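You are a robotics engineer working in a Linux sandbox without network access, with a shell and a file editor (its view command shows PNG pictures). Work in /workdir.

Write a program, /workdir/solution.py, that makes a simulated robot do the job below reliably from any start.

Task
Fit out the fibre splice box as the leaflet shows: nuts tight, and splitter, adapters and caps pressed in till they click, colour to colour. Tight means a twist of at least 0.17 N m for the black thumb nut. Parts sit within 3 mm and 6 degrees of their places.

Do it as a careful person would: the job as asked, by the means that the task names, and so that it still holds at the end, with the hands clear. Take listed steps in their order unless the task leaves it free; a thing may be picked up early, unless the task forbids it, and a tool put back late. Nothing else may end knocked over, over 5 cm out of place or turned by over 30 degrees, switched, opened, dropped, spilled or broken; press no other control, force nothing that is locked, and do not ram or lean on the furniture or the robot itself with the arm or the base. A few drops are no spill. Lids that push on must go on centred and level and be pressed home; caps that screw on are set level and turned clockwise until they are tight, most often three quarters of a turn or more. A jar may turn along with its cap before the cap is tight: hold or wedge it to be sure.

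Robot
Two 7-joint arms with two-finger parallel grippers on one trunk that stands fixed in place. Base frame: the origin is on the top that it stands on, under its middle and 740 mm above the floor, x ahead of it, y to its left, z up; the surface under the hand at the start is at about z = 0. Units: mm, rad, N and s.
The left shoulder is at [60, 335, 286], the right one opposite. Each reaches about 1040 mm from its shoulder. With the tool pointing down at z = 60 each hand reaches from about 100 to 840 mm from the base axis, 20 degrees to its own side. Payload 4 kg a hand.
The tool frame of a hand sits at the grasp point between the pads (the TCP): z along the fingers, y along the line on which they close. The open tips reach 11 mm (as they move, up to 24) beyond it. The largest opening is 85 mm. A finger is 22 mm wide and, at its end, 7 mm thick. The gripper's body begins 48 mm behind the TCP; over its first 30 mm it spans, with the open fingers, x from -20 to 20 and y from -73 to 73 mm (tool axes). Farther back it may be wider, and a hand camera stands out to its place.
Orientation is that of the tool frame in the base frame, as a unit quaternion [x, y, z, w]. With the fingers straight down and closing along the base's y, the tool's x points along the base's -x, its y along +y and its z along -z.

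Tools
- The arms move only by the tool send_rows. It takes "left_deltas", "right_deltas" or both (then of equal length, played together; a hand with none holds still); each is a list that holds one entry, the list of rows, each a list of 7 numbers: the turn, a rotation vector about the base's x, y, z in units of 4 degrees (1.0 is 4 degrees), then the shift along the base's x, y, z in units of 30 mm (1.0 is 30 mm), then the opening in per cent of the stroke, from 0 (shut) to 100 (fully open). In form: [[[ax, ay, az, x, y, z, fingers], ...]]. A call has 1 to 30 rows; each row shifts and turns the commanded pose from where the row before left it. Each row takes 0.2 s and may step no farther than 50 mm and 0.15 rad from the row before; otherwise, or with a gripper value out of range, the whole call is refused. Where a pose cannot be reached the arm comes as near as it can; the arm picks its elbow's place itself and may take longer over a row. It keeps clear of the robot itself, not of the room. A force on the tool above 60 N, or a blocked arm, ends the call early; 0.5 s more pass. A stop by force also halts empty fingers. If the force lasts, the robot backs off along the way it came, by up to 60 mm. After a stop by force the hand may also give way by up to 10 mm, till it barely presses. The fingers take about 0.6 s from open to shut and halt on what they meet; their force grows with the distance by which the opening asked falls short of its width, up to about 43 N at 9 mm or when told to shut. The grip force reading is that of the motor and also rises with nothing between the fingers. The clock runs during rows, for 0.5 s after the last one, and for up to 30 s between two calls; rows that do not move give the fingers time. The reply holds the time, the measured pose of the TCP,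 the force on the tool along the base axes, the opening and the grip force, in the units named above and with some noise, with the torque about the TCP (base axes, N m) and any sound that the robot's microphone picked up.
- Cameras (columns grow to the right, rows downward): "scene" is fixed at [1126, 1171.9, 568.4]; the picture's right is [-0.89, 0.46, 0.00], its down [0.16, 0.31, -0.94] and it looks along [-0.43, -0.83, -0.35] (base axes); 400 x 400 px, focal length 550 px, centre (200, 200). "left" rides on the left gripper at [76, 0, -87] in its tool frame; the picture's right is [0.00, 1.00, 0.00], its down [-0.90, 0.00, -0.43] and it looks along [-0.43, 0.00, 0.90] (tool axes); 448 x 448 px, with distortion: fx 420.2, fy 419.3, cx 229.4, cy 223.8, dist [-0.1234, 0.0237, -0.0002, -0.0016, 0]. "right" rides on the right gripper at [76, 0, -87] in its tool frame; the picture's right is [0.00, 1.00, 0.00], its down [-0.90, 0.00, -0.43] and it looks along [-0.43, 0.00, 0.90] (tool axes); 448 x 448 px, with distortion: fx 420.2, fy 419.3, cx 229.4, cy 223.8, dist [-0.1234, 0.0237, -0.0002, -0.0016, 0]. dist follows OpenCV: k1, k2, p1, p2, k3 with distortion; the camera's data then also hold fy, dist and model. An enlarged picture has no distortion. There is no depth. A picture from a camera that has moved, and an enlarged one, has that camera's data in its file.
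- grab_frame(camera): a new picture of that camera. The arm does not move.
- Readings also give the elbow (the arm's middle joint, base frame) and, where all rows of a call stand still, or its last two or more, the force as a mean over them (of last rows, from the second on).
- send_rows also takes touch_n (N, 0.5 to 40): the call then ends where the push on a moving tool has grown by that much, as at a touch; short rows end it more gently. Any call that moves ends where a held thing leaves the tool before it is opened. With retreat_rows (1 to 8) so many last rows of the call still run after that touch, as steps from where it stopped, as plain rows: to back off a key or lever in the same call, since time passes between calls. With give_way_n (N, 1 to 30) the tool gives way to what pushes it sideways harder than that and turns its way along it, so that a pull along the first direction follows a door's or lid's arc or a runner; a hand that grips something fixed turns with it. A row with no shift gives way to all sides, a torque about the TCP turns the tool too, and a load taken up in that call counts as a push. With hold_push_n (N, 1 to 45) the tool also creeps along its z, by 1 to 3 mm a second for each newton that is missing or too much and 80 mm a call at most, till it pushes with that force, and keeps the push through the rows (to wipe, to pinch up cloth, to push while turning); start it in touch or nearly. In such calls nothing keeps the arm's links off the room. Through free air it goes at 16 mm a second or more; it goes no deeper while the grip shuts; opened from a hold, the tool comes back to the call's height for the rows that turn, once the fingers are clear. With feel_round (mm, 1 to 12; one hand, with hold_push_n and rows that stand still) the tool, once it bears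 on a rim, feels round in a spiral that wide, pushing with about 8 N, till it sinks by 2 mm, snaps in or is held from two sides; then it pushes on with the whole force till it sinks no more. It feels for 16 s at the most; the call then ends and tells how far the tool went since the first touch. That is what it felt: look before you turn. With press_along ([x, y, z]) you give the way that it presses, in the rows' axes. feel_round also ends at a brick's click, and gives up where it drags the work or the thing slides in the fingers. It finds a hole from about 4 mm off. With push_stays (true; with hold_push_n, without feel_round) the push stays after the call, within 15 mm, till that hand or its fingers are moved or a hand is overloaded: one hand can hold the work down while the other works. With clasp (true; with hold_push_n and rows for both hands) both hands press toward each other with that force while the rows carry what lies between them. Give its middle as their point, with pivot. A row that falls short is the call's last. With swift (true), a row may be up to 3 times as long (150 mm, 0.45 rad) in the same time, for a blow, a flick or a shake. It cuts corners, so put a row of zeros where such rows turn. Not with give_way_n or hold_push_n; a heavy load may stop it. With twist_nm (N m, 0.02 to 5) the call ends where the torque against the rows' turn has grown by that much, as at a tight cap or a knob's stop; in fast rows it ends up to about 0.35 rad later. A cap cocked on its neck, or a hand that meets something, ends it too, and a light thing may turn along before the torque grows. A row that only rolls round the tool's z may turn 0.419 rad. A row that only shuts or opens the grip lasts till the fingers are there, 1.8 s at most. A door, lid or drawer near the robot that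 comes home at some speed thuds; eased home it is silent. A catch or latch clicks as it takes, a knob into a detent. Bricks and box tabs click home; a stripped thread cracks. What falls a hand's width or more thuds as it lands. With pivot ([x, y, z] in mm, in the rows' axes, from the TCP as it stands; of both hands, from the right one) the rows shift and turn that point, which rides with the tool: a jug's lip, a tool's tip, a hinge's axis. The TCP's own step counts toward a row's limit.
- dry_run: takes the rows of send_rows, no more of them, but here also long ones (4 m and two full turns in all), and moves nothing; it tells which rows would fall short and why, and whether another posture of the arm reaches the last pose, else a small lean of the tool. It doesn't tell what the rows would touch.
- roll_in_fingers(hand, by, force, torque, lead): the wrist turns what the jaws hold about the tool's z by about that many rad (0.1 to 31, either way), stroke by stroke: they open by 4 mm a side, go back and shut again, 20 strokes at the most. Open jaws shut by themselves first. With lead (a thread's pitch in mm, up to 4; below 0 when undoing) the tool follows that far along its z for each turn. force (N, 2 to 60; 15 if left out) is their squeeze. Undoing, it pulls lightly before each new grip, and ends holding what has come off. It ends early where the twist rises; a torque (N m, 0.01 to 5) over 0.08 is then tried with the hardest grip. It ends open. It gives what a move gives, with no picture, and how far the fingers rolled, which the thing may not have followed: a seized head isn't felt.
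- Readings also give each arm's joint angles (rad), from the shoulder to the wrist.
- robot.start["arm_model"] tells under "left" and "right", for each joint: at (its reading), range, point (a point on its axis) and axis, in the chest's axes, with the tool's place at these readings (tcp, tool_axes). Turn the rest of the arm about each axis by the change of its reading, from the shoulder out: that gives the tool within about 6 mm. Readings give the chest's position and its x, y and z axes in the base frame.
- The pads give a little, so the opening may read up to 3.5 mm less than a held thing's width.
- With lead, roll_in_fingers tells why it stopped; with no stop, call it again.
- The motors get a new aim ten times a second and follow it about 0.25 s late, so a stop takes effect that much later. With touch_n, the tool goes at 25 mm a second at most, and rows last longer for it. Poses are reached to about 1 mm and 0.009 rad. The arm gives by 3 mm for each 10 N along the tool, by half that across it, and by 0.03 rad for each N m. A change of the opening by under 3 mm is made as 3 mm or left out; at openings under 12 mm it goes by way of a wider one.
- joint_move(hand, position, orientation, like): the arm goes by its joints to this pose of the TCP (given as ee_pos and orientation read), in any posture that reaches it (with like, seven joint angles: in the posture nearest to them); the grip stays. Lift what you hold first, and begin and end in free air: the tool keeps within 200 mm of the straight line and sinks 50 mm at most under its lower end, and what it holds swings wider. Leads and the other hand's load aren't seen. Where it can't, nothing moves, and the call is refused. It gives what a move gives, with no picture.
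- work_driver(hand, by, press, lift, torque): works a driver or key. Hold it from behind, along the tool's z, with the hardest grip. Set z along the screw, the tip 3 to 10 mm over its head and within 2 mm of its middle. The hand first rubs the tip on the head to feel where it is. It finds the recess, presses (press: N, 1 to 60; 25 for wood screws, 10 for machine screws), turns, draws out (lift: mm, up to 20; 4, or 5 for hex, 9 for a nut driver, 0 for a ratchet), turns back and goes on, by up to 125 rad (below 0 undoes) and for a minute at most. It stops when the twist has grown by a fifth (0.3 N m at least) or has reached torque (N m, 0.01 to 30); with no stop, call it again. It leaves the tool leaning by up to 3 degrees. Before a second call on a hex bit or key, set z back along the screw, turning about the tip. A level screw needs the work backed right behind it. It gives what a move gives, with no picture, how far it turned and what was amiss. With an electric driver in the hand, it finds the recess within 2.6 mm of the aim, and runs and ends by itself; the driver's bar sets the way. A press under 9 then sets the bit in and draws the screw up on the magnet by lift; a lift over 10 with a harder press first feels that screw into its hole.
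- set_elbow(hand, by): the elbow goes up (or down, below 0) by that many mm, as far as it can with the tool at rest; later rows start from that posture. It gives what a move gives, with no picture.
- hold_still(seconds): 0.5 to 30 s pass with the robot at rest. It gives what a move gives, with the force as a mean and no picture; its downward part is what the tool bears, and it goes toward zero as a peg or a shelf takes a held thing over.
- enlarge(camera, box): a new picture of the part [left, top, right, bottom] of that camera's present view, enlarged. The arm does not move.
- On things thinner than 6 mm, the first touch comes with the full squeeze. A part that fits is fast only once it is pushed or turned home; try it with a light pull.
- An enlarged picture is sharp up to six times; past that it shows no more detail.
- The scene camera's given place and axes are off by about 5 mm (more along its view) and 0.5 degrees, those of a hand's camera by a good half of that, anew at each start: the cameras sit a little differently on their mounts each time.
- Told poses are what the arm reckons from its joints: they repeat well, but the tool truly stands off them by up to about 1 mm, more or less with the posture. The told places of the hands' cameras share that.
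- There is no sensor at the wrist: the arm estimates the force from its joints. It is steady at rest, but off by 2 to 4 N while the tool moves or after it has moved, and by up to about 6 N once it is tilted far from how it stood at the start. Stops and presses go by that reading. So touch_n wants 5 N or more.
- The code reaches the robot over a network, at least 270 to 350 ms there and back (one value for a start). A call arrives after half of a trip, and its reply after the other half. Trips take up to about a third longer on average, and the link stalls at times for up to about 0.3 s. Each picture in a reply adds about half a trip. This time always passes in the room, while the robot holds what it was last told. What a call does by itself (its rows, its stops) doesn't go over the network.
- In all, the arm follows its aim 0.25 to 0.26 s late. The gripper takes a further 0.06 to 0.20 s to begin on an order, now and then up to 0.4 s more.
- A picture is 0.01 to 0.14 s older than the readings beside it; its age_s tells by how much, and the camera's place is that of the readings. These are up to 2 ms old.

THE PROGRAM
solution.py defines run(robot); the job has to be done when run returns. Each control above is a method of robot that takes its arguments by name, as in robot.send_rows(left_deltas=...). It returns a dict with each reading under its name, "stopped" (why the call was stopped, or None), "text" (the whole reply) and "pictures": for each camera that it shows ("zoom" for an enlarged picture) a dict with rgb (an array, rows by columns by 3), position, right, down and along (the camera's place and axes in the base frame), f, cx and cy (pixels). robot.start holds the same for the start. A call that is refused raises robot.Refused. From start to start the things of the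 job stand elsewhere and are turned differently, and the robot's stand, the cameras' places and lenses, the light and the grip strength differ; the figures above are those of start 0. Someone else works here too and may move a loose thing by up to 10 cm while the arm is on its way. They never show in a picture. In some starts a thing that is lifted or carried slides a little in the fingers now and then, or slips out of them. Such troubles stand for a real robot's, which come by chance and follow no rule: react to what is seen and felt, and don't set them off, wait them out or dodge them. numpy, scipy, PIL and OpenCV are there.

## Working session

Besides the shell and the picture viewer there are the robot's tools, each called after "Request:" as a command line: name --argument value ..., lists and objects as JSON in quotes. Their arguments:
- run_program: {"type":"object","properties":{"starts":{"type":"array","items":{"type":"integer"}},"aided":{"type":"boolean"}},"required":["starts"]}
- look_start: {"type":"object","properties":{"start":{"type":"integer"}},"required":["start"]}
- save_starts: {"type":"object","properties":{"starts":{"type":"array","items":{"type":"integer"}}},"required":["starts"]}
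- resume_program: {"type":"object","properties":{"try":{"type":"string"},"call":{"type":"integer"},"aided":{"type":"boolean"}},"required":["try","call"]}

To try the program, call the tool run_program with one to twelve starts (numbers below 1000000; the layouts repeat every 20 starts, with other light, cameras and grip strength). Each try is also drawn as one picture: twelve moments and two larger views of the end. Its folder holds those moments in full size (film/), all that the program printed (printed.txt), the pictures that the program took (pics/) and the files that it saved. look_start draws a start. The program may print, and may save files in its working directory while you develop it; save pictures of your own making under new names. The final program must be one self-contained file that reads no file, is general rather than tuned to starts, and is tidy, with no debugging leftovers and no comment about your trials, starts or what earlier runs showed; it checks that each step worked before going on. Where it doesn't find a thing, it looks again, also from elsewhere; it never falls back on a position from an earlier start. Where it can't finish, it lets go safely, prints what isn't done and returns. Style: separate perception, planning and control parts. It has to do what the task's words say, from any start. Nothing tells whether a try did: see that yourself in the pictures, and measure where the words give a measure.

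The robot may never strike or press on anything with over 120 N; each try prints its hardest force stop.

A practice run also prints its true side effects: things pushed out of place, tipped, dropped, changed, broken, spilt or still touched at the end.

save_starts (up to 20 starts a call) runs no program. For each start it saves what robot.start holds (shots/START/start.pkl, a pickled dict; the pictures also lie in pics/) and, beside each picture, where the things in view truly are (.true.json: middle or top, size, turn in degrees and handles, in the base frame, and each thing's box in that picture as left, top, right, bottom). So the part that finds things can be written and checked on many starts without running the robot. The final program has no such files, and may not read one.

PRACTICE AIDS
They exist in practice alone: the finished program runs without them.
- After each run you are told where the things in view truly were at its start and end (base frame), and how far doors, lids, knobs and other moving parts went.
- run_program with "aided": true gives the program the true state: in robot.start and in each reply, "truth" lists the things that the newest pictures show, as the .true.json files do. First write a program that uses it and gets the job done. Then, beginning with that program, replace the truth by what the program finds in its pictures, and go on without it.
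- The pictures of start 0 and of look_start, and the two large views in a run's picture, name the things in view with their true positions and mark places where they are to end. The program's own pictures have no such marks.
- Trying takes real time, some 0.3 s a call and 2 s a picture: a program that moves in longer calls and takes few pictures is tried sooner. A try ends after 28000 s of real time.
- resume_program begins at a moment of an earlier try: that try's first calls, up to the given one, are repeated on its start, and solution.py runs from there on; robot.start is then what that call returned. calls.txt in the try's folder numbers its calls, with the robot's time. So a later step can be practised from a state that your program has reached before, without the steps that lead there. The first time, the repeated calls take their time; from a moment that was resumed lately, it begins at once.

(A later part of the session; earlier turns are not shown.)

```bash
cd /workdir; cat src/30_planning.py
```

```text
# ======================================================================================
# Planning
# ======================================================================================

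@dataclass(eq=False)
class Step:
    """One part of the leaflet: where it goes in the box, and how it is fixed there."""
    shape: Shape
    seat: np.ndarray    # the part's pose in the box's frame
    entry: float        # how far above its seat the part first meets the box
    fixing: str = "lay"     # "lay", "press" or "screw"
    tight: float = 0    # how far above its seat it stops until it is pressed or screwed

    @property
    def inside(self):
        """The height above its seat below which the part has surely found its way in."""
        return self.tight + np.clip(0.6 * (self.entry - self.tight), 2, 3.5)


def leaflet():
    steps = [Step(CASSETTES[colour], shift(*STACK, z), STUD_TOP + 6 - z) for colour, z in (("blue", 26), ("orange", 38), ("green", 50))]
    steps += [Step(COVER, shift(*STACK, 58), 13)]
    steps += [Step(NUT, shift(*stud, 67), 9, "screw", 6.5) for stud in STUDS]
    steps += [Step(DRUM, shift(*PEG, FLOOR + 13), 18), Step(SPLITTER, shift(*CRADLE, FLOOR + 10), 5, "press", 1)]
    steps += [Step(GROMMET, shift(*notch, FLOOR + 13), 14) for notch in NOTCHES]
    steps += [Step(ADAPTERS[colour], shift(*port, PANEL_TOP + 6), 12, "press", 5) for colour, port in PORTS.items()]
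    return steps + [Step(CAPS[colour], shift(*port, PANEL_TOP + 20.5), 10.5, "press", 1.5) for colour, port in PORTS.items()]


# ---- What an arm can reach ----

class Reach:
    """An arm's kinematics with the elbow up, which is enough to tell the poses that it can take."""

    def __init__(self, start, hand):
        model = start["arm_model"][hand]
        chest = frame(np.array(start["chest axes"]).T, start["chest position"])
        chain = apply(chest, [*np.array(model["point"])[[1, 3, 5]], model["tcp"]])
        self.shoulder = chain[0]
        self.upper, self.fore, self.hand = np.linalg.norm(np.diff(chain, axis=0), axis=1)
        self.side = np.sign(self.shoulder[1])

    def joints(self, pose):
        """The angles of the shoulder's lift, the elbow, and the wrist's roll, bend and spin, or None."""
        x, y, z = apply(pose, (0, 0, -self.hand)) - self.shoulder
        cosine = (x * x + y * y + z * z - self.upper ** 2 - self.fore ** 2) / (2 * self.upper * self.fore)
        if abs(cosine) >= 1:
            return None
        elbow = math.acos(cosine)
        lift = math.atan2(math.hypot(x, y), z) - math.atan2(self.fore * math.sin(elbow), self.upper + self.fore * cosine)
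        forearm = twist([0, 0, 0, 0, 0, math.atan2(y, x)]) @ twist([0, 0, 0, 0, lift + elbow, 0])
        wrist = forearm[:3, :3].T @ pose[:3, :3]
        return (lift, elbow, math.atan2(wrist[1, 2], wrist[0, 2]), math.acos(np.clip(wrist[2, 2], -1, 1)),
                math.atan2(-wrist[2, 1], wrist[2, 0]))

    def strain(self, pose, spin_limit=2.65):
        """Zero for a pose that is easy to take, more near the joints' ends, and infinite beyond them."""
        joints = self.joints(pose)
        if joints is None:
            return math.inf
        lift, elbow, roll, bend, spin = joints
        spare = np.array([lift - 0.1, elbow - 0.3, 2.47 - elbow, 2.6 - abs(roll), bend - 0.2, 1.98 - bend, spin_limit - abs(spin)])
        return math.inf if spare.min() < 0 else float(np.maximum(0, 1 - spare / (0.2, 0.3, 0.15, 0.5, 0.3, 0.2, 0.6)).sum())

    def crossing(self, pose):
        """A cost for reaching over to the other arm's side, above all close by the trunk."""
        x, y = pose[0, 3], -self.side * pose[1, 3]
        return y / 600 + 6 * (y > 0.6 * x)

    def swing_and_yaw(self, pose, spin):
        """Splits a tool's turn into a lean and a yaw, and counts the yaw's full turns as the wrist's spin does."""
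        axis = np.cross((0, 0, -1), pose[:3, 2])
        swing = unit(axis) * math.radians(angle_between((0, 0, -1), pose[:3, 2]))
        yaw = heading(twist([0, 0, 0, *-swing])[:3, :3] @ -pose[:3, 0])
        expected = heading(apply(pose, (0, 0, -self.hand)) - self.shoulder) + 180 - math.degrees(spin)
        return np.r_[swing, yaw + 360 * round((expected - yaw) / 360)]


# ---- Keeping clear of things ----

class Room:
    """The things that are in the way, as a cloud of points."""

    def __init__(self, things):
        self.points = np.vstack([apply(thing.pose, thing.shape.skin) for thing in things])

    def clearance(self, thing, most=20):
        """About how near the thing comes to anything but the table, up to `most`."""
        points = apply(inverse(thing.pose), self.points)
        for solid in thing.shape.solids:
            low, high = solid.bounds
            near = points[np.all((points > low - most) & (points < high + most), axis=1)]
            if len(near):
                most = min(most, solid.depth(near).min())
            if most < 0:
                break
        return most


def gripper(pose, gap):
    return Thing(gripper_shape(round(gap)), pose)


def backed(pose, length):
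    """The tool pose drawn back along its fingers."""
    return pose @ shift(0, 0, -length)


# ---- Routes ----

ROW_SHIFT, ROW_TURN = 45, 8
CARRYING_SHIFT = 14     # a part is carried gently


def line(start, goal, row_shift=ROW_SHIFT):
    """The poses of a straight move, one for each row."""
    change = untwist(inverse(start) @ goal)
    count = max(1, math.ceil(distance(start, goal) / row_shift), math.ceil(math.degrees(np.linalg.norm(change[3:])) / ROW_TURN))
    return [start @ twist(change * k / count) for k in range(1, count + 1)]


def descent(goal, step, start):
    """The poses that lower a part from the height `start` to below its seat, slowly where it may meet something."""
    heights = [start]
    while heights[-1] > step.tight - 9:
        near = abs(heights[-1] - step.entry) < 3.5 or heights[-1] < step.tight + 5
        heights.append(heights[-1] - (1.5 if near else 4))
    return [raised(goal, height) for height in heights[1:]]


def routes(reach, start, spin, goal, carried, room, pace):
    """Ways from one pose in free air to another, the lowest first. `carried` are the things in the tool's frame."""
    def clearance(pose):
        return min(min(room.clearance(thing), lowest(thing)) for thing in (item.at(pose @ item.pose) for item in carried))

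    if reach.strain(goal, 2.9) == math.inf or clearance(goal) < 0:
        return
    first, last = reach.swing_and_yaw(start, spin), reach.swing_and_yaw(goal, reach.joints(goal)[-1])
    needed = min(15, clearance(start) - 1, clearance(goal) - 1)
    turning = np.linalg.norm(np.degrees(last[:3] - first[:3])) + abs(last[3] - first[3])
    open_place = reach.shoulder[:2] + (420, -60 * reach.side)
    for height, detour in itertools.product((0, 130, 190, 260, 340), (False, True)):
        high = [at_height(pose, max(height, pose[2, 3])) for pose in (start, goal)]
        corners = [high[0][:3, 3], *[np.r_[open_place, max(high[0][2, 3], high[1][2, 3])]] * detour, high[1][:3, 3]]
        lengths = np.r_[0, np.cumsum(np.linalg.norm(np.diff(corners, axis=0), axis=1) + 1e-6)]
        shares = np.linspace(0, 1, max(math.ceil(lengths[-1] / pace), math.ceil(turning / ROW_TURN), 1) + 1)[1:]
        across = []
        for share in shares:
            place = [np.interp(share * lengths[-1], lengths, column) for column in np.transpose(corners)]
            *swing, yaw = first + share * (last - first)
            across.append(twist([*place, *swing]) @ fingers_down(0, 0, 0, yaw))
        rise = line(start, high[0], pace) + [high[0]] if distance(start, high[0]) > 1 else []
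        fall = [high[1]] + line(high[1], goal, pace) if distance(goal, high[1]) > 1 else []
        poses = rise + across + fall
        if all(reach.strain(pose, 4) < math.inf for pose in poses[2:]) and all(clearance(pose) >= needed for pose in poses):
            yield poses


def viewpoints(reach, place):
    """Tool poses from which the camera shows what is around a place on the table, the best first."""
    poses = [shift(*place[:2], 0) @ turn("z", yaw) @ fingers_down(-back, 0, height, 0)
             for yaw, back, height in itertools.product(range(0, 360, 20), (30, 110, 190), (240, 310))]
    costs = [reach.strain(pose) + max(0, reach.crossing(pose)) + distance(pose, shift(*place)) / 60 for pose in poses]
    return [poses[k] for k in np.argsort(costs) if costs[k] < math.inf]


# ---- Grips ----

@dataclass(eq=False)
class Grip:
    tool: np.ndarray    # the tool's pose in the part's frame
    width: float
    cost: float = 0.0
    may_lean: bool = True

    def lets_in(self, shape):
        """Whether the fingers point the way that the part goes into the box. A nut has to be on their very axis."""
        if shape is NUT:
            return self.tool[2, 2] < -0.999 and math.hypot(*self.tool[:2, 3]) < 1.8
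        return self.tool[2, 2] < -0.97

    def turned(self, pose):
        return replace(self, tool=pose @ self.tool)

    def variants(self):
        """The grip leant about its closing line, with the finger tips no deeper than before, or set off along the pads."""
        tip = finger_reach(self.width)
        for degrees in (0, 10, -10, 20, -20, 30, -30, 40, -40) if self.may_lean else (0,):
            lean = shift(0, 0, tip - 11 * abs(math.sin(math.radians(degrees)))) @ turn("y", degrees) @ shift(0, 0, -tip)
            yield replace(self, tool=self.tool @ lean, cost=self.cost + abs(degrees) / 8)
        for aside in (4, -4):
            yield replace(self, tool=self.tool @ shift(aside, 0, 0), cost=self.cost + 4)


X, Y, Z = np.eye(3)


def pinch(width, closing, approach, depth, middle=(0, 0, 0), cost=0.0, may_lean=True):
    """The two grips whose finger tips reach `depth` past `middle`, with the camera on either side."""
    origin = middle + approach * (depth - finger_reach(width))
    return [Grip(frame(np.c_[np.cross(y, approach), y, approach], origin), width, cost, may_lean) for y in (closing, -closing)]


def side_pinches(width, depth, pad_end):
    """Grips on a round part that lies on its side: one that leaves its top to the other hand, and a plain one."""
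    return pinch(width, X, -Y, depth, Z * (pad_end - 11), may_lean=False) + pinch(width, X, -Y, depth, cost=0.5)


def cassette_grips():
    return [grip for offset in (0, -15, 15, -30, 30) for approach in (-Z, Z)
            for grip in pinch(56, Y, approach, 4, X * offset, abs(offset) / 15)]


GRIPS = {
    "cassette": cassette_grips(),
    "cover": pinch(12, Y, -Z, -3.5) + pinch(50, X, -Z, -3.5, cost=2),
    "nut": pinch(24, Y, -Z, 4.5) + pinch(24, Y, -Z, -0.5, cost=2) + side_pinches(24, 8, -1.5),
    "drum": pinch(44, Y, -Z, 11) + pinch(44, Y, -Z, -2, cost=3) + side_pinches(44, 12, -1),
    "splitter": pinch(60, X, -Z, 1.5) + pinch(14, Y, -Z, 1.5, cost=1) + pinch(14, Y, Z, 7)
                + pinch(20, Z, Y, 4.5) + pinch(20, Z, -Y, 4.5) + pinch(60, X, Y, 4.5, cost=2) + pinch(60, X, -Y, 4.5, cost=2),
    "grommet": pinch(15, X, -Z, 7) + pinch(24, Y, -Z, -4.5, cost=1.5) + pinch(15, X, -Z, -3, cost=1.5)
               + pinch(24, Y, X, 5, Z * -11, may_lean=False) + pinch(15, X, -Y, 8, Z * -11, may_lean=False),
    "adapter": pinch(14, Y, -Z, -6.8, may_lean=False) + pinch(24.5, Y, -Z, 4, cost=2) + pinch(16, Y, Z, -6.8) + side_pinches(24.5, 8, 4.5)
               + pinch(35, Z, -Y, 4, cost=4),
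    "cap": pinch(21, Y, -Z, 5.5) + pinch(21, Y, -Z, -0.5, cost=2) + pinch(21, Y, Z, -1.5) + side_pinches(21, 7, -1.5),
}


def spins(shape, step=15):
    """The turns about its z that leave a part looking the same."""
    return [turn("z", degrees) for degrees in range(0, 360, step if shape.round else 180)]


def grips_along(shape, direction, least_cosine):
    """The shape's grips whose fingers point about this way in its frame."""
    grips = []
    for grip in GRIPS[shape.kind]:
        if shape.round and abs(grip.tool[2, 2]) > 0.9:
            grips += [grip.turned(turn("z", degrees)) for degrees in range(0, 180, 15)]
        elif shape.round:
            grips.append(grip.turned(turn("z", heading(direction) - heading(grip.tool[:3, 2]))))
        else:
            grips.append(grip)
    return [grip for grip in grips if grip.tool[:3, 2] @ direction > least_cosine]


def roomy_opening(room, tool, width, plays=(14, 10, 7)):
    """The opening at which the fingers best go round a part, and a cost for how tight that is."""
    best = (width + plays[-1], math.inf)
    if lowest(gripper(tool, width)) > 1.2 and room.clearance(gripper(tool, width), 1) > 0.3:
        for play in plays:
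            clearance = min(room.clearance(gripper(pose, width + play), 8) for pose in (tool, backed(tool, 25)))
            cost = 3 / min(clearance, play / 2 - 1) - 0.5 if clearance > 0.3 else math.inf
            if cost < best[1]:
                best = (width + play, cost)
            if clearance >= play / 2 - 1:
                break
    return best


LOOK_BACK = 85      # how far the hand stands back from a grip to look at the part
LIFT = 55           # how far a part is first lifted
LOOK_HEIGHT = 125   # the TCP's height for a look at the box


def placings(reach, room, seat, shape, grip):
    """The tool poses that put the held part on its seat, with their costs, the best first."""
    found = []
    for spin in spins(shape) if grip.lets_in(shape) else ():
        tool = seat @ spin @ grip.tool
        strain = reach.strain(tool) + reach.strain(at_height(tool, LOOK_HEIGHT))
        if strain < math.inf:
            found.append((strain + 0.1 * abs(reach.joints(tool)[-1]), tool))
    found.sort(key=lambda option: option[0])
    return ((cost, tool) for cost, tool in found if roomy_opening(room, tool, grip.width, (8,))[1] < 4)


def handover_grips(shape, grip):
    """The grips that the other hand can take on a held part, the best first."""
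    giver = Room([gripper(grip.tool, grip.width)])
    found = []
    for other in GRIPS[shape.kind]:
        for option in [other.turned(spin) for spin in spins(shape, 90)[:2]] if shape.round else [other]:
            if option.tool[2, 2] < min(grip.tool[2, 2], 0) - 0.7:
                clearance = min(giver.clearance(gripper(backed(option.tool, back), option.width + 10), 2) for back in (0, 20, 50))
                crossed = abs(option.tool[:3, 1] @ grip.tool[:3, 1]) < 0.5
                if clearance > 0.8:
                    found.append((option.cost + crossed + option.tool[:3, 0] @ -grip.tool[:3, 2] * 0.5, option))
    return [option for _, option in sorted(found, key=lambda pair: pair[0])]


def handover_poses(giver, taker, room, places, grip, other):
    """Poses of the part in which one arm can hand it to the other."""
    across, down = unit(grip.tool[:3, 2] - other.tool[:3, 2]), grip.tool[:3, 2] + other.tool[:3, 2]
    opposed = np.linalg.norm(down) < 0.3
    down = -grip.tool[:3, 0] if opposed else unit(down)
    axes = frame(np.c_[np.cross(-giver.side * across, -down), -giver.side * across, -down])
    turns = [(0, pitch) for pitch in (90, -90, 45, -45)] if opposed else [(0, 0), (20, 0), (-20, 0), (0, -20)]
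    for place, (yaw, pitch) in itertools.product(places, turns):
        pose = shift(*place) @ shift(0, 0, 70 * opposed) @ turn("z", yaw) @ turn("y", pitch) @ inverse(axes)
        tools = [(reach, backed(pose @ hold.tool, back)) for reach, hold in ((giver, grip), (taker, other)) for back in (0, LOOK_BACK)]
        if all(reach.strain(tool) < 0.8 for reach, tool in tools) and \
                all(min(room.clearance(gripper(tool, 70)), lowest(gripper(tool, 70))) >= 15 for _, tool in tools):
            yield pose


@dataclass(eq=False)
class Pick:
    hand: str
    grip: Grip
    tool: np.ndarray
    opening: float

    def resembles(self, other, degrees):
        turned = np.linalg.norm(untwist(inverse(self.tool) @ other.tool)[3:])
        return self.hand == other.hand and distance(self.tool, other.tool) < 20 and turned < math.radians(degrees)


def picks(thing, seat, reaches, room, poses):
    """The ways to pick a part up, the best first. `poses` tells where the hands are."""
    down = thing.pose[:3, :3].T @ -Z
    queue = []
    for plain in grips_along(thing.shape, down, 0.85):
        for grip in plain.variants():
            tool = thing.pose @ grip.tool
            tool = raised(tool, max(0, max(lowest(thing), 0) + 2 - lowest(gripper(tool, grip.width))))
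            for hand, reach in reaches.items():
                cost = grip.cost + reach.strain(tool) + reach.strain(backed(tool, LOOK_BACK))
                cost += angle_between(poses[hand][:3, 0], tool[:3, 0]) / 360 + reach.crossing(tool)
                if cost < math.inf:
                    queue.append((cost, len(queue), False, Pick(hand, replace(grip, tool=inverse(thing.pose) @ tool), tool, 0)))
    heapq.heapify(queue)
    while queue:
        cost, number, rated, pick = heapq.heappop(queue)
        if rated:
            yield pick
            continue
        pick.opening, tightness = roomy_opening(room, pick.tool, pick.grip.width)
        if tightness < math.inf:
            if next(placings(reaches[pick.hand], room, seat, thing.shape, pick.grip), None) is None:
                cost += 2 if handover_grips(thing.shape, pick.grip) else 5
            heapq.heappush(queue, (cost + tightness, number, True, pick))


def free_places(table, room, reach):
    """Points on bare table in easy reach, the roomiest first."""
    points = np.array([(x, y * reach.side, 0) for x in range(250, 680, 20) for y in range(-200, 460, 20)], float)
    outer = cv2.distanceTransform(table.top, cv2.DIST_L2, 3) * table.STEP
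    gaps = cKDTree(room.points[:, :2]).query(points[:, :2])[0]
    rooms = np.minimum(gaps, outer[table.cells(points)] - 15)
    merit = np.minimum(rooms, 70) - 0.08 * np.linalg.norm(points[:, :2] - (480, 150 * reach.side), axis=1)
    return [points[k] for k in np.argsort(-merit) if rooms[k] > 25]


def settings_down(reach, room, places, shape, grip):
    """Poses in which the held part can be set down on the table, upright where the grip allows it."""
    rests = [(rest, spin) for rest in shape.rests for spin in spins(shape, 5)]
    rest, spin = min(rests, key=lambda pair: (pair[0] @ pair[1] @ grip.tool)[2, 2] - 0.1 * (pair[0] is UPRIGHT))
    lying = resting(shape, rest @ spin)
    for margin, place in itertools.product((18, 6), places):
        poses = [shift(*place) @ turn("z", yaw) @ lying for yaw in range(0, 360, 15)]
        for pose in sorted(poses, key=lambda pose: reach.strain(pose @ grip.tool)):
            tool = pose @ grip.tool
            if reach.strain(tool) + reach.strain(raised(tool, LOOK_BACK)) < 1.5 and room.clearance(Thing(shape, pose)) >= margin \
                    and room.clearance(gripper(tool, grip.width + 14)) > 6:
                yield pose
```

```bash
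cd /workdir; sed -n 1,330p src/40_control.py
```

```text
# ======================================================================================
# Control
# ======================================================================================

FULL_GAP = 85.2
TOUCH = 8           # N
HARDEST = 48        # N
GIVE = 0.4          # mm that the arm gives for each N, at the least
THREAD = 1.1        # mm that a nut sinks in a turn
PATIENCE = 7        # tries at one step
TWISTS = (0.22, 0.3)    # N m: to run a nut down, and then to make sure of it


class Trouble(Exception):
    """Something did not go as planned; the step may be tried again."""


class Lost(Trouble):
    """A thing is no longer where it was last known to be."""

    def __init__(self, thing, how):
        super().__init__(f"the {thing.shape.name} {how}")
        self.thing = thing


def around(thing, margin):
    """The corners of a block that holds the thing with a margin."""
    low, high = thing.shape.corners.min(axis=0) - margin, thing.shape.corners.max(axis=0) + margin
    return apply(thing.pose, list(itertools.product(*zip(low, high))))


class Arm:
    """One arm with its gripper and camera, and what it holds. `aim` is the pose that it was last told."""

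    def __init__(self, robot, readings, hand):
        self.robot, self.readings, self.hand = robot, readings, hand
        self.reach, self.camera = Reach(robot.start, hand), Camera()
        self.lens = robot.start["pictures"][hand]
        axes = np.array([self.lens[name] for name in ("right", "down", "along")]).T
        self.mount = inverse(self.pose) @ frame(axes, self.lens["position"])
        self.aim, self.opening = self.pose, self.gap
        self.shape = self.grip = None
        self.taken_from = None  # the pose that the held part had when the fingers shut on it
        self.snapped = False    # whether a snap has been heard since this was last cleared

    def reading(self, name):
        return np.array(self.readings[f"{self.hand}_{name}"], float)

    @property
    def pose(self):
        return frame(Rotation.from_quat(self.reading("orientation")).as_matrix(), self.reading("ee_pos"))

    @property
    def gap(self):
        return float(self.reading("finger_gap"))

    @property
    def held(self):
        return Thing(self.shape, self.pose @ inverse(self.grip.tool))

    @property
    def body(self):
        return gripper(self.pose, self.grip.width - 1 if self.grip else self.gap)

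    def call(self, control, **arguments):
        try:
            reply = getattr(self.robot, control)(**arguments)
        except self.robot.Refused as refusal:
            raise Trouble(f"the robot refused {control}: {refusal}") from refusal
        self.readings.update(reply)
        self.snapped |= "snap" in reply["text"]
        return reply

    # ---- Moving ----

    def rows(self, poses):
        rows = []
        for before, after in zip([self.aim, *poses], poses):
            change = Rotation.from_matrix(after[:3, :3] @ before[:3, :3].T).as_rotvec(degrees=True)
            rows.append([*(change / 4).tolist(), *((after - before)[:3, 3] / 30).tolist(), 100 * min(self.opening / FULL_GAP, 1)])
        return {f"{self.hand}_deltas": [rows]}

    def can_follow(self, poses):
        some = poses[::-math.ceil(len(poses) / 30)][::-1]
        try:
            return "fall short" not in self.robot.dry_run(**self.rows(some))["text"]
        except self.robot.Refused:
            return False

    def send(self, poses, **options):
        """Moves through the poses and gives the last reply. Any stop but an asked-for touch is trouble."""
        for first in range(0, len(poses), 30):
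            some = poses[first:first + 30]
            reply = self.call("send_rows", **self.rows(some), **options)
            touched = "as much as was asked" in (reply["stopped"] or "")
            fault = "out of reach" if "out of reach" in reply["text"] else not touched and reply["stopped"]
            if touched:
                self.aim = at_height(some[-1], self.pose[2, 3]) if some[-1][2, 2] < -0.99 else self.pose
            else:
                self.aim = self.pose if fault else some[-1]
            self.check_hold()
            if fault:
                raise Trouble(f"the {self.hand} arm {fault}")
            if touched:
                break
        return reply

    def glide(self, poses):
        """Moves through free air, and learns from where it arrives how far the arm stands off its aim."""
        self.send(poses + poses[-1:])
        self.aim = self.aim @ twist(0.5 * untwist(inverse(self.aim) @ self.pose))

    def move(self, goal, row_shift=25):
        self.glide(line(self.aim, goal, row_shift))

    def feel(self, poses, touch=TOUCH):
        """Moves through the poses, and tells whether the tool met something on the way. It is left unloaded."""
        met = self.send(poses + poses[-1:], touch_n=touch)["stopped"]
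        if not met and self.pose[2, 3] > self.aim[2, 3] + 3:
            met = self.send([at_height(self.aim, self.pose[2, 3])])
        return bool(met)

    def press(self, lowest_height):
        """Pushes down harder and harder, until something snaps or the tool has sunk below a height.

        Under load the arm also strays outward, which would cock the part, so the aim follows the sideways force."""
        start, place = self.aim, self.pose[:3, 3]
        inward = unit((self.reach.shoulder - place) * (1, 1, 0))
        for _ in range(24):
            force = self.reading("wrist_force")
            if self.snapped or self.pose[2, 3] < lowest_height or force[2] > HARDEST:
                break
            down = min(4, GIVE * (HARDEST + 6 - force[2]))
            aside = 0.15 * down * inward + 0.3 * force + 0.3 * (place - self.pose[:3, 3])
            self.send(line(self.aim, shift(*aside[:2], -down) @ self.aim, 3))
        self.send(line(self.aim, at_height(start, self.pose[2, 3]), 10))

    def withdraw(self, height):
        """Draws the hand out from among the things, along its fingers or else straight up."""
        length = min(height - self.aim[2, 3], 100)
        for goal in (backed(self.aim, length), raised(self.aim, length), backed(self.aim, length / 2)) if length > 5 else ():
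            if goal[2, 3] > self.aim[2, 3] - 5 and self.can_follow(line(self.aim, goal)):
                self.move(goal)
                return

    @property
    def flipped(self):
        """Whether the shoulder is bent backward, in which posture it soon comes to its end."""
        return self.reading("joint angles")[1] < 0

    def unflip(self):
        """Takes the same pose with the shoulder bent forward. The hand swings about on the way."""
        angles = self.reading("joint angles")
        angles[:3] = angles[0] - math.copysign(math.pi, angles[0]), -angles[1], angles[2] - math.copysign(math.pi, angles[2])
        self.call("joint_move", hand=self.hand, position=self.reading("ee_pos").tolist(),
                  orientation=self.reading("orientation").tolist(), like=angles.tolist())
        self.aim = self.pose

    # ---- Holding ----

    def set_opening(self, opening):
        self.opening = opening
        self.send([self.aim])

    def fits(self, grip, tolerance):
        return abs(self.gap + 0.8 - grip.width) < tolerance

    def check_hold(self):
        if self.shape and not self.fits(self.grip, 4):
            lost, self.shape, self.grip = self.held, None, None
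            raise Lost(lost, "left the fingers")

    def take(self, thing, grip):
        """Shuts the fingers on a part; tells whether it is between them, and else opens them again."""
        opening = self.opening
        self.set_opening(0)
        if self.fits(grip, 2.5):
            self.shape, self.grip = thing.shape, replace(grip, tool=inverse(thing.pose) @ self.pose)
            self.taken_from = thing.pose
        else:
            self.set_opening(opening)
        return self.shape is not None

    def let_go(self, play=8):
        width, self.shape, self.grip = self.grip.width, None, None
        self.set_opening(width + play)

    # ---- Looking ----

    def look(self, points=None):
        """A view of the camera's whole field, or enlarged to these points."""
        size = self.lens["rgb"].shape[0]
        box = [0, 0, size, size]
        if points is not None:
            local = apply(inverse(self.pose @ self.mount @ self.camera.correction), points)
            flat = local[:, :2] / np.maximum(local[:, 2:], 1)
            flat *= 1 + self.lens.get("dist", [0])[0] * np.minimum((flat ** 2).sum(axis=1, keepdims=True), 1)
            pixels = flat * self.lens["f"] + (self.lens["cx"], self.lens["cy"])
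            side = int(np.clip(np.ptp(pixels, axis=0).max(), 80, size))
            left, top = np.clip((pixels.min(axis=0) + pixels.max(axis=0) - side) / 2, 0, size - side).astype(int).tolist()
            box = [left, top, left + side, top + side]
        return View(self.robot.enlarge(camera=self.hand, box=box)["pictures"]["zoom"], self.camera, self.body)

    def measure_held(self, tolerance=2.2):
        """Finds where the part sits in the fingers, which has to be about where it was thought to sit."""
        thing = fit_held(self.look(around(self.held, 12)), self.held, self.pose)
        if thing is None or has_slid(self.held, thing, tolerance):
            raise Trouble(f"the {self.shape.name} has slid in the fingers")
        self.grip = replace(self.grip, tool=inverse(thing.pose) @ self.pose)


class Bench:
    """The two arms, what is known of the things on the table, and the moves that find them."""

    # Places and headings for a look over the table, as for the left hand; each survey takes the next set.
    SURVEYS = (((390, 100, 180), (340, 30, 90), (590, 30, 90), (600, 300, 90), (450, 330, 150)),
               ((330, 230, 200), (420, 120, 130), (520, 0, 60), (660, 130, 90), (560, 400, 120), (360, 400, 170)))

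    def __init__(self, robot):
        readings = dict(robot.start)
        self.arms = {hand: Arm(robot, readings, hand) for hand in HANDS}
        self.surveys = itertools.cycle(self.SURVEYS)
        self.box = self.table = None
        self.fixtures, self.stock = [], []
        self.fitted = []    # in the box's frame

    def other(self, arm):
        return next(other for other in self.arms.values() if other is not arm)

    def contents(self):
        return [item.at(self.box.pose @ item.pose) for item in self.fitted]

    def known(self):
        return [self.box, *self.contents(), *self.fixtures]

    def room(self, without=None):
        return Room([thing for thing in self.known() + self.stock if thing is not without])

    # ---- Getting about ----

    def route(self, arm, goal, opening=None, beside=False, then=()):
        """A way to a pose in free air from which the arm can go on through the poses `then`, or None.

        Unless the hands are to meet, the other one first makes room."""
        other = self.other(arm)
        if not beside and distance(other.pose, self.parking(other)) > 20:
            self.park(other)
        carried = [gripper(np.eye(4), max(arm.gap, opening or 0))]
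        if arm.shape:
            carried.append(Thing(arm.shape, inverse(arm.grip.tool)))
        things = [other.body] + (self.known() + self.stock if self.box else [])
        ways = routes(arm.reach, arm.aim, arm.reading("joint angles")[6] * arm.reach.side, goal, carried, Room(things),
                      CARRYING_SHIFT if arm.shape else ROW_SHIFT)
        return next((poses for poses in itertools.islice(ways, 4) if arm.can_follow([*poses, *then])), None)

    def try_travel(self, arm, goal, opening=None, beside=False, then=()):
        poses = self.route(arm, goal, opening, beside, then)
        if poses:
            arm.opening = opening or arm.opening
            arm.glide(poses + [goal])
        return bool(poses)

    def travel(self, arm, goal, opening=None, beside=False):
        if not self.try_travel(arm, goal, opening, beside):
            raise Trouble(f"the {arm.hand} hand found no way to {goal[:3, 3].round()}")

    @staticmethod
    def parking(arm):
        return fingers_down(470, 480 * arm.reach.side, 320, 120 * arm.reach.side)

    def park(self, arm):
        self.travel(arm, self.parking(arm), beside=True)
        if arm.flipped and not arm.shape:
            arm.move(raised(arm.aim, 80))
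            arm.unflip()
            self.travel(arm, self.parking(arm), beside=True)

    # ---- Looking ----

    def view_from(self, arm, pose):
        return [arm.look()] if self.try_travel(arm, pose, FULL_GAP) else []

    def survey(self, wanted):
        """Looks over the whole table for the box, the fixtures and the wanted shapes."""
        for arm in self.arms.values() if self.box is None else ():
            arm.move(at_height(arm.aim, 340), ROW_SHIFT)
        for arm in self.arms.values():
            if arm.flipped:
                self.park(arm)
        places = next(self.surveys)
        views = [view for arm in self.arms.values() for x, y, yaw in places
                 for view in self.view_from(arm, fingers_down(x, y * arm.reach.side, 340, yaw * arm.reach.side))]
        for arm in self.arms.values():
            own = [view for view in views if view.camera is arm.camera]
            if own:
                arm.camera.table_hue = table_hue(own)
        box = find_box(views, self.fitted)
        if box is None:
            raise Trouble("the box was not found")
        self.box = box
        if self.table is None:
            self.learn_bench(views)
        self.stock = take_stock(views, TableMap(views), wanted, self.known())

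    def learn_bench(self, views):
        """Finds the fixtures in the first survey, and sets the cameras right by the box."""
        board = find_board(TableMap(views), self.box)
        if board is None:
            self.box = None
            raise Trouble("the leaflet's board was not found")
        self.fixtures = [board]
        for arm in reversed(self.arms.values()):
            self.calibrate(arm)
        self.table = TableMap(views)
        board = find_board(self.table, self.box) or board
        self.fixtures = [thing for thing in (board, find_rack(self.table, views, self.box, board)) if thing]

    def calibrate(self, arm):
        (x, y), side = self.box.pose[:2, 3], arm.reach.side
        views = [view for dx, dy, z, yaw in ((40, 50, 190, 70), (40, -50, 190, 70), (0, 0, 160, 160), (20, 0, 190, 250))
                 for view in self.view_from(arm, fingers_down(x + dx, y + dy * side, z, yaw * side))]
        box = learn_mount(arm.camera, views, self.box)
        if box is None:
            raise Trouble(f"the {arm.hand} camera did not see the box well")
        self.box = box

    def look_round(self, place):
        """Up to three views of a place from different sides."""
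        views = []
```

```bash
cd /workdir; sed -n 331,670p src/40_control.py; cat dev/debug.py dev/x_drop.py dev/lg.sh
```

```text
        for arm in sorted(self.arms.values(), key=lambda arm: arm.reach.crossing(shift(*place))):
            tried = []
            for pose in viewpoints(arm.reach, place):
                new = all(angle_between(pose[:3, 0], view.gripper.pose[:3, 0]) > 55 for view in views) \
                    and all(distance(pose, other) > 70 or angle_between(pose[:3, 0], other[:3, 0]) > 30 for other in tried)
                if new and len(views) < 3 and len(tried) < 6:
                    views += self.view_from(arm, pose)
                    tried.append(pose)
        return views

    def search(self, shape, place):
        """Looks for a part round about a place, and puts it back into the stock if it is there."""
        views, others = self.look_round(place), self.known() + self.stock
        found = take_stock(views, self.table, [shape], others)
        if not found and len(views) > 1:
            found = [find_fallen(views, shape, others, np.r_[place[:2], 20], 160)]
        self.stock += filter(None, found)

    def inspect(self, arm, tool, thing):
        """Looks closely at a part from both sides of a grip; gives it as it is seen, or None."""
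        views = []
        for aside in sorted((35, -35), key=lambda aside: distance(arm.pose, tool @ shift(0, aside, 0))):
            if self.try_travel(arm, backed(tool, LOOK_BACK) @ shift(0, aside, 0), FULL_GAP):
                views.append(arm.look(around(thing, 16)))
        if not views:
            self.travel(arm, backed(tool, LOOK_BACK), FULL_GAP)
            views.append(arm.look(around(thing, 16)))
        return recognise(views, thing, self.known())

    def measure_box(self, view, covers):
        """The box as this view shows it, with the errors of its camera."""
        others = self.contents() + covers
        box, support = fit([view], self.box, slack((3, 3, 0.7), (0.1, 0.1, 1)), others=others, reaches=(2.5, 1.5, 0.8, 0.5, 0.3))
        if support < 0.5:
            raise Lost(self.box, "is not where it was")
        self.box = box.at(levelled(box.pose))
        return box


class Job(Bench):
    """The moves that fit the parts."""

    def __init__(self, robot):
        super().__init__(robot)
        self.steps = leaflet()     # those still to do
        self.spoilt = []    # picks that have failed in the present step
        self.begun = False  # whether the present step's part may have been left in its place

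    # ---- Fetching a part ----

    def choose_pick(self, thing, step, room):
        """The best way to pick the thing up that the arm can follow and that has not failed before, or None."""
        reaches = {hand: arm.reach for hand, arm in self.arms.items()}
        poses = {hand: arm.aim for hand, arm in self.arms.items()}
        refused = []
        for pick in picks(thing, self.box.pose @ step.seat, reaches, room, poses):
            if len(refused) < 12 and not any(pick.resembles(other, 18) for other in self.spoilt + refused):
                if self.route(self.arms[pick.hand], backed(pick.tool, LOOK_BACK), FULL_GAP, then=[pick.tool, raised(pick.tool, LIFT)]):
                    return pick
                refused.append(pick)
        return None

    def sight(self, thing, step):
        """Looks at the thing from close by, until a pick has been planned from where it was looked at."""
        looked = None
        for _ in range(4):
            pick = self.choose_pick(thing, step, self.room(without=thing))
            if looked and (pick is None or pick.resembles(looked, 50)):
                break
            looked = pick or self.choose_pick(thing, step, Room(self.fixtures))
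            if looked is None:
                break
            seen = self.inspect(self.arms[looked.hand], looked.tool, thing)
            if seen is None:
                raise Lost(thing, "is not where it was")
            thing.pose = seen.pose
        if pick is None:
            self.spoilt.clear()
            raise Lost(thing, "cannot be taken hold of")
        return pick

    def pick_up(self, step):
        thing = min(self.in_stock(step.shape), key=lambda thing: distance(thing.pose, self.box.pose @ step.seat))
        pick = self.sight(thing, step)
        arm = self.arms[pick.hand]
        self.spoilt.append(pick)
        self.travel(arm, backed(pick.tool, 50), pick.opening)
        arm.move(backed(pick.tool, 28))
        if arm.feel(line(arm.aim, pick.tool, 4.5)) or not arm.take(thing, pick.grip):
            raise Lost(thing, "did not come between the fingers")
        self.spoilt.pop()
        self.stock.remove(thing)
        arm.measure_held(6)
        arm.move(raised(arm.aim, LIFT), 20)
        return arm

    def offer(self, giver, taker):
        """Brings the two hands together for a handover; gives the grip that the taker is to use, or None."""
        room = self.room()
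        places = [place + (0, 0, 110) for place in free_places(self.table, room, giver.reach)[:40]] + [(480, 0, 200)]
        for grip in handover_grips(giver.shape, giver.grip):
            for pose in itertools.islice(handover_poses(giver.reach, taker.reach, room, places, giver.grip, grip), 3):
                if self.try_travel(giver, pose @ giver.grip.tool) and \
                        self.try_travel(taker, backed(pose @ grip.tool, 70), FULL_GAP, beside=True):
                    return grip
        return None

    def hand_over(self, giver):
        """Passes the part to the other hand, which takes it from its top; gives the arm that then holds it."""
        taker = self.other(giver)
        for _ in range(2):
            grip = self.offer(giver, taker)
            if grip is None:
                break
            giver.measure_held()
            view = taker.look(around(giver.held, 9))
            guess = sweep(view, giver.held, slack((2.5, 2.5, 0), (0, 0, 0)), 0.7, taker.pose[:3, :3], [giver.body])[0]
            thing, _ = fit([view], guess, slack((1, 1, 1), (0.7, 0.7, 0.7)), others=[giver.body], reaches=(1.5, 1, 0.6, 0.4))
            if face_up([view], thing, [giver.body]) is not thing:
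                giver.grip = giver.grip.turned(UPSIDE_DOWN)
                continue
            taker.opening = grip.width + 10
            taker.move(backed(thing.pose @ grip.tool, 28))
            if taker.feel(line(taker.aim, thing.pose @ grip.tool, 4.5)) or not taker.take(thing, grip):
                taker.move(backed(taker.aim, 70))
                giver.send([giver.aim])
                continue
            giver.let_go(14)
            giver.move(backed(giver.aim, 80))
            taker.measure_held(6)
            return taker
        return giver

    def set_down(self, arm):
        """Sets the held part down on a free piece of the table, or else back where it lay."""
        room, shape = self.room(), arm.shape
        poses = list(itertools.islice(settings_down(arm.reach, room, free_places(self.table, room, arm.reach), shape, arm.grip), 8))
        for pose in poses + [arm.taken_from] * (lowest(Thing(shape, arm.taken_from)) < 3):
            tool = pose @ arm.grip.tool
            if self.try_travel(arm, raised(tool, LIFT), then=[tool]):
                arm.move(raised(tool, 20))
                arm.feel(line(arm.aim, raised(tool, -3), 2.5), 6)
                self.stock.append(Thing(shape, pose))
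                arm.let_go(12)
                arm.withdraw(arm.aim[2, 3] + LIFT)
                return
        raise Trouble(f"there is no room to set the {shape.name} down")

    def placings(self, arm, step):
        return placings(arm.reach, self.room(), self.box.pose @ step.seat, arm.shape, arm.grip)

    def fetch(self, step):
        """Gives the arm that holds the step's part ready to go in."""
        for _ in range(4):
            arm = self.pick_up(step)
            if not any(self.placings(arm, step)):
                arm = self.hand_over(arm)
            if any(self.placings(arm, step)):
                return arm
            self.set_down(arm)
        raise Trouble(f"the {step.shape.name} could not be turned the right way")

    # ---- Fitting a part ----

    def line_up(self, arm, step):
        """Brings the held part over its place, looks at both, and gives the tool's pose for the part on its seat."""
        for _, tool in itertools.islice(self.placings(arm, step), 4):
            seat = inverse(self.box.pose) @ tool @ inverse(arm.grip.tool)
            if self.try_travel(arm, at_height(tool, LOOK_HEIGHT), then=[tool]):
                arm.measure_held()
                goal = self.measure_box(arm.look(), [arm.held]).pose @ seat @ arm.grip.tool
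                if arm.grip.lets_in(arm.shape):
                    return goal
                break
        raise Trouble(f"the {step.shape.name} could not be brought over its place")

    @staticmethod
    def insert(arm, goal, step):
        """Lowers the held part into its place, and presses it if that is its way; tells whether it has gone in."""
        for aside in ((0, 0), (1, 0), (-1, 0), (0, 1), (0, -1)):
            target = shift(*aside, 0) @ goal
            arm.move(raised(target, step.entry + 4))
            for touch in (TOUCH, 1.5 * TOUCH):
                if not arm.feel(descent(target, step, arm.aim[2, 3] - goal[2, 3]), touch):
                    return False
                if arm.pose[2, 3] - goal[2, 3] < step.inside:
                    if step.fixing == "press":
                        arm.press(goal[2, 3] - 1.5)
                    return step.fixing != "press" or arm.snapped or arm.pose[2, 3] - goal[2, 3] < 2.5
                target = shift(*(goal - arm.pose)[:2, 3], 0) @ target
        return False

    @staticmethod
    def roll(arm, goal, angle, torque):
        """Turns the nut whose seat the tool would be on at `goal`; gives how far it went and whether it got tight."""
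        reply = arm.call("roll_in_fingers", hand=arm.hand, by=angle, force=30, torque=torque, lead=THREAD)
        arm.aim, arm.opening = arm.pose, max(arm.gap, 36)
        if "nothing" in reply["text"]:
            raise Lost(Thing(NUT, arm.pose), "left the fingers")
        arm.move(at_height(arm.aim, goal[2, 3] + 2.5))
        return reply["fingers rolled"], "twist" in reply["text"]

    def screw_down(self, arm, goal, step):
        """Turns the nut on its stud until it is tight; tells whether it ran down the whole thread."""
        arm.shape, arm.grip, turned = None, None, 0
        for _ in range(5):
            angle, tight = self.roll(arm, goal, 15, TWISTS[0])
            turned += angle
            if tight:
                self.roll(arm, goal, 0.5, TWISTS[1])
                return turned * THREAD / math.tau > step.tight - 1
        raise Trouble("the thumb nut does not get tight")

    def has_snapped(self):
        return any(arm.snapped for arm in self.arms.values())

    def press_on_top(self, arm, step):
        """Touches a part's top with the shut fingers and pushes it home if need be; tells whether it is home."""
        top = max(solid.bounds[1][2] for solid in step.shape.solids if solid.bounds[0][1] < 0 < solid.bounds[1][1])
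        goal = fingers_down(*apply(self.box.pose @ step.seat, (0, 0, top + finger_reach(0))), heading(-arm.aim[:3, 0]))
        arm.move(raised(goal, step.entry + 25))
        arm.set_opening(0)
        met = arm.feel(descent(goal, step, step.entry + 25)) and arm.pose[2, 3] - goal[2, 3] < step.inside + 1
        if met and step.fixing == "press":
            arm.press(goal[2, 3] - 3)
        home = met and abs(arm.pose[2, 3] - goal[2, 3]) < (3.5 if step.fixing == "lay" else 2)
        arm.move(raised(goal, step.entry + 25))
        return home

    def sees_in_place(self, arm, step, heights=(0,)):
        """Whether the hand's camera shows the part on its seat, or at one of these heights above it."""
        arm.withdraw(max(LOOK_HEIGHT, step.seat[2, 3] + 105))
        view = arm.look()
        box = self.measure_box(view, [Thing(step.shape, self.box.pose @ step.seat)])
        others = [box] + [item.at(box.pose @ item.pose) for item in self.fitted]
        return any(is_on_seat(view, Thing(step.shape, raised(box.pose @ step.seat, height)), others) for height in heights)

    def finish(self, arm, goal, step):
        """Fixes and lets go of a part that is in its place, and makes sure of it by ear, eye or touch."""
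        if step.fixing == "screw":
            fast = self.screw_down(arm, goal, step)
        else:
            fast = arm.shape and (self.has_snapped() or step.fixing != "press")
        if arm.shape:
            arm.let_go()
        if not (fast and self.sees_in_place(arm, step)) and not self.press_on_top(arm, step):
            raise Lost(Thing(step.shape, self.box.pose @ step.seat), "is not on its seat")

    def put(self, arm, step):
        self.begun = True
        for _ in range(2):
            goal = self.line_up(arm, step)
            if self.insert(arm, goal, step):
                return self.finish(arm, goal, step)
            arm.move(at_height(arm.aim, LOOK_HEIGHT))
        raise Trouble(f"the {step.shape.name} does not go in")

    def take_up(self, step):
        """Finishes with a part that has been left in its place; tells whether there was one."""
        grip, seat = GRIPS[step.shape.kind][0], self.box.pose @ step.seat
        for arm in sorted(self.arms.values(), key=lambda arm: arm.reach.crossing(seat)):
            for _, tool in itertools.islice(placings(arm.reach, self.room(), seat, step.shape, grip), 3):
                if self.try_travel(arm, at_height(tool, LOOK_HEIGHT), grip.width + 12, then=[tool]):
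                    if not self.sees_in_place(arm, step, np.arange(0, step.tight + 3, 3)):
                        return False
                    goal = self.box.pose @ inverse(seat @ inverse(step.seat)) @ tool
                    if step.fixing == "screw":
                        arm.move(raised(goal, step.entry + 15))
                        arm.feel(line(arm.aim, raised(goal, 3), 4.5))
                    self.finish(arm, goal, step)
                    return True
        return False

    # ---- The whole job ----

    def recover(self):
        """Draws both hands back into free air, and sets down whatever they hold."""
        for arm in sorted(self.arms.values(), key=lambda arm: arm.shape is not None):
            arm.withdraw(LOOK_HEIGHT)
            if arm.shape:
                self.set_down(arm)

    def in_stock(self, shape):
        return [thing for thing in self.stock if thing.shape is shape]

    def has_all(self, shape):
        return len(self.in_stock(shape)) >= sum(step.shape is shape for step in self.steps)

    def attempt(self, step, trouble, afresh):
        """Gets over the last trouble, if there was one, and tries the step."""
        lost = getattr(trouble, "thing", None)
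        if trouble:
            self.stock = [thing for thing in self.stock if thing is not lost]
            self.recover()
        if afresh or self.table is None or (lost and lost.shape is BOX):
            self.survey([step.shape for step in self.steps])
        if self.begun and self.take_up(step):
            return
        self.begun = False
        if lost and lost.shape is not BOX and not self.has_all(lost.shape):
            self.search(lost.shape, lost.pose[:3, 3])
        if not self.has_all(step.shape) and not afresh and trouble:
            self.survey([step.shape for step in self.steps])
        if not self.has_all(step.shape):
            self.search(step.shape, self.box.pose[:3, 3])
        if not self.in_stock(step.shape):
            raise Trouble(f"the {step.shape.name} was not found")
        self.put(self.fetch(step), step)

    def work(self):
        """Does the steps in their order, and gives up when one of them has failed too often."""
        trouble, failures = None, 0
        while self.steps and failures < PATIENCE:
            try:
                self.attempt(self.steps[0], trouble, afresh=failures % 3 == 2)
            except (Trouble, ArithmeticError, ValueError, cv2.error) as error:
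                print(f"Trying again: {error}.")
                trouble, failures = error, failures + 1
            else:
                step = self.steps.pop(0)
                self.fitted.append(Thing(step.shape, step.seat))
                self.spoilt, self.begun, trouble, failures = [], False, None, 0
                for arm in self.arms.values():
                    arm.snapped = False

    def leave(self):
        """Lets go of whatever is held, and takes the hands away from the work."""
        for action in (self.recover, *(partial(self.park, arm) for arm in self.arms.values())):
            try:
                action()
            except Trouble as error:
                print(f"While leaving: {error}.")


def run(robot):
    job = Job(robot)
    job.work()
    job.leave()
    print("Not done: " + ", ".join(step.shape.name for step in job.steps) if job.steps else "The splice box is fitted out.")

# ---- dev only ----
import pickle as _pk, time as _tm, traceback as _tb, builtins as _bi
_LOG=open('log.txt','w'); _CALLS=[0]; _CAP=[2000]; _T0=_tm.time()
np.set_printoptions(precision=2,suppress=True,linewidth=200)
def _log(*a): _bi.print(*a,file=_LOG,flush=True)
def print(*a):
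    _log("##",*a)
    import sys
    if sys.exc_info()[1] is not None and not isinstance(sys.exc_info()[1],Trouble): _log(_tb.format_exc()); _bi.print("BUG")
    if not str(a[0]).startswith(' '): _bi.print(_CALLS[0],*a)
def _ps(p): return f'({p[0,3]:.1f},{p[1,3]:.1f},{p[2,3]:.1f} y{heading(p[:3,0]):.1f} z{p[:3,2].round(2)})'
_TRUE=[]
def _true(t,far=150):
    if not _TRUE: return ''
    T=_TRUE[0]; T=T['things'] if isinstance(T,dict) else T
    w=t.shape.name.split()
    return [('TRUE',x['centre'],x['yaw'],x.get('tilt')) for x in T if all(a in x['name'] for a in w) and np.linalg.norm(np.subtract(x['centre'],t.pose[:3,3]))<far]
class _Proxy:
    def __init__(s,r): s._r=r; s.start=r.start; s.Refused=r.Refused
    def __getattr__(s,name):
        def f(**k):
            _CALLS[0]+=1
            if _CALLS[0]>_CAP[0] or _tm.time()-_T0>5000: raise RuntimeError('dev cap')
            r=getattr(s._r,name)(**k)
            if 'truth' in r: _TRUE[:]=[r['truth']]
            if name=='enlarge': return r
            if name=='dry_run':
                if 'every row' not in r['text']: _log(_CALLS[0],'dry',r['text'])
                return r
            if name=='roll_in_fingers' and 'fingers rolled' not in r: _log('KEYS',list(r)); r['fingers rolled']=float(r['text'].split('fingers rolled:')[1].split()[0])
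            h=k.get('hand') or ('left' if 'left_deltas' in k else 'right')
            extra=[l for l in r['text'].split('\n') if not l.startswith(('left_','right_','chest','clock','truth')) and 'joints allow' not in l]
            n=len(k[h+'_deltas'][0]) if h+'_deltas' in k else name
            _log(_CALLS[0],f"{r['clock']:.0f}s",h[0],n,{a:b for a,b in k.items() if 'deltas' not in a and a!='hand'} or '',r[h+'_ee_pos'],'F',r[h+'_wrist_force'],'gap',r[h+'_finger_gap'],r[h+'_grip_force'],*extra,*(['Q',r[h+'_joint angles']] if r[h+'_joint angles'][1]<0.1 or name=='joint_move' else []))
            return r
        return f
_send=Arm.send
def _send2(self,poses,*a,**k):
    r=_send(self,poses,*a,**k); e=untwist(self.pose@inverse(poses[-1])); _log('      err',(self.pose-poses[-1])[:3,3].round(1),np.degrees(e[3:]).round(1)); return r
Arm.send=_send2
_look=Arm.look
def _look2(self,points=None):
    v=_look(self,points); v.n=_CALLS[0]
    _pk.dump(dict(rgb=cv2.imencode('.jpg',v.rgb.astype(np.uint8),[cv2.IMWRITE_JPEG_QUALITY,98,cv2.IMWRITE_JPEG_SAMPLING_FACTOR,cv2.IMWRITE_JPEG_SAMPLING_FACTOR_444])[1],told=v.told,f=v.focal,c=v.centre,cor=v.camera.correction,hue=v.camera.table_hue,tool=v.gripper.pose,gap=self.grip.width-1 if self.grip else self.gap,hand=self.hand),_VF); _pk.dump(v.n,_VF); _VF.flush()
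    return v
_VF=open('views.pk','wb'); Arm.look=_look2
_FF=open('fits.pk','wb')
def _wrap(name,show):
    g=globals()[name]
    def f(*a,**k):
        r=g(*a,**k); show(r,*a,**k); return r
    globals()[name]=f
def _rec(tag,views,before,after,others=()):
    _pk.dump((tag,[v.n for v in views],before.shape.name,before.pose,after.pose if after else None,[(t.shape.name,t.pose) for t in others]),_FF); _FF.flush()
def _d(a,b,axes):
    e=untwist(inverse(frame(axes,a.pose[:3,3]))@b.pose@inverse(a.pose)@frame(axes,a.pose[:3,3])); return f'{e[:3].round(1)} {np.degrees(e[3:]).round(1)}'
def _s1(r,views,t,known,*a): _log('   recognise',[v.n for v in views],t.shape.name,t.pose[:3,3].round(1),r and _ps(r.pose),_true(t)); _rec('rec',views,t,r,known)
def _s4(r,views,shape,known,place,reach,rival=None):
    t=Thing(shape,shift(*place)); _log('   fallen',[v.n for v in views],shape.name,place.round(),reach,rival and _ps(rival.pose),'->',r and _ps(r.pose),_true(t,400)); _rec(f'fallen{reach}',views,t,r,known)
_wrap('find_fallen',_s4)
def _s2(r,v,t,tool,*a): _log('   held',v.n,r and _d(t,r,tool[:3,:3]),r and f'moved {distance(t.pose,r.pose):.1f} {angle_between(t.pose[:3,2],r.pose[:3,2]):.1f}',r and _ps(r.pose),_true(t)); _rec('held',[v],t,r)
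def _s3(r,*a): _log('   stock',[v.n for v in a[0]],len(r),[(t.shape.name,t.pose[:3,3].round().tolist()) for t in r]); _pk.dump([(t.shape.name,t.pose) for t in list(r)+list(a[3])],open(f'stock{_CALLS[0]}.pk','wb'))
_wrap('recognise',_s1); _wrap('fit_held',_s2); _wrap('take_stock',_s3)
_wrap('learn_mount',lambda r,c,*a:_log('   camera',untwist(c.correction)*[1,1,1,57.3,57.3,57.3],r and _ps(r.pose)))
_fit=fit
def fit(views,thing,*a,**k):
    r=_fit(views,thing,*a,**k); who=_tb.extract_stack(limit=2)[0].name
    if who=='<genexpr>': who=_tb.extract_stack(limit=3)[0].name+'*'
    if who in('measure_box','hand_over','fit_held','fit_held*','is_on_seat'):
        _log('     fit',who,views[0].n,_d(thing,r[0],np.eye(3)),f'support {r[1]:.2f}',f'like {likeness(views[0],r[0]):.2f}' if who[0] in 'hi' else '')
        if who[:3]!='fit': _rec(who,views,thing,r[0],k.get('others',()))
    return r
_run=run
def run(robot):
    t=_tm.time()
    try: _run(_Proxy(robot))
    except Exception: _log(_tb.format_exc()); _bi.print(_tb.format_exc()[-600:])
    _log('real',round(_tm.time()-t),'cpu',round(_tm.process_time()))
_put=Job.put
def _put2(self,arm,step):
    _put(self,arm,step); print('  DONE',step.shape.name,round(float(arm.readings['clock'])))
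Job.put=_put2

# ---- dev only: drop parts on purpose to practise the recovery ----
import random as _rd
_CAP[0]=2600
_R=_rd.Random(); _STATE=dict(n=0,job=None,step=None)
_glide=Arm.glide
def _glide2(self,poses):
    job=_STATE['job']
    if self.shape and len(poses)>=8 and _STATE['step'] is not job.steps[0] and not job.other(self).shape:
        p={'cassette':0.12,'cover':0.25}.get(self.shape.kind,0.4)
        if _R.random()<p:
            _STATE['step']=job.steps[0]
            over=[k for k,q in enumerate(poses[:-3]) if (np.abs(apply(inverse(job.box.pose),q[:3,3])[:2])<(135,100)).all()]
            k=_R.choice(over) if over and _R.random()<0.65 else _R.randrange(2,len(poses)-3)
            a=max(0,k-12)
            if a: self.send(poses[:a])
            rows=self.rows(poses[a:k+4]); 
            for row in rows[self.hand+'_deltas'][0][k-a:]: row[6]=min(100,100*(self.grip.width+12)/FULL_GAP)
            at=poses[k+1]@inverse(self.grip.tool)
            _log('## DROP',self.shape.name,_ps(at),'speed',round(distance(poses[k+1],poses[k])*5),'box',apply(inverse(job.box.pose),at[:3,3]).round())
            self.call('send_rows',**rows); self.aim=poses[k+3]; self.send([self.aim]*3)
    _glide(self,poses)
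Arm.glide=_glide2
PATIENCE=4
_work=Job.work
def _work2(self):
    _STATE['job']=self; _R.seed(int(self.arms['left'].lens['rgb'].sum()))
    while self.steps:
        _work(self)
        if self.steps:
            s=self.steps.pop(0); print('SKIP',s.shape.name); self.begun=False; self.spoilt=[]
            if s.shape.kind in('cassette','cover') or self.table is None: break
            if s.shape.kind=='adapter': self.steps=[t for t in self.steps if t.shape.name!=s.shape.name.replace('adapter','cap')]
            try: self.recover()
            except Trouble: break
Job.work=_work2
#!/bin/bash
# lg.sh RUN FROM TO : log lines between call numbers
f=$(ls -d /workdir/runs/$1* | head -1)/log.txt
awk -v a=${2:-0} -v b=${3:-99999} '{ if ($1 ~ /^[0-9]+$/) n=$1; if (n>=a && n<=b) print }' $f | sed -e 's/the force on the tool changed by as much as was asked; the commanded pose now lies on the row.s line, as far along as the tool got/TOUCH/' -e "s/'press_along': \[0, 0, -1\]//" -e 's/ (right hand)//; s/ (left hand)//' | cut -c1-${W:-330}
```

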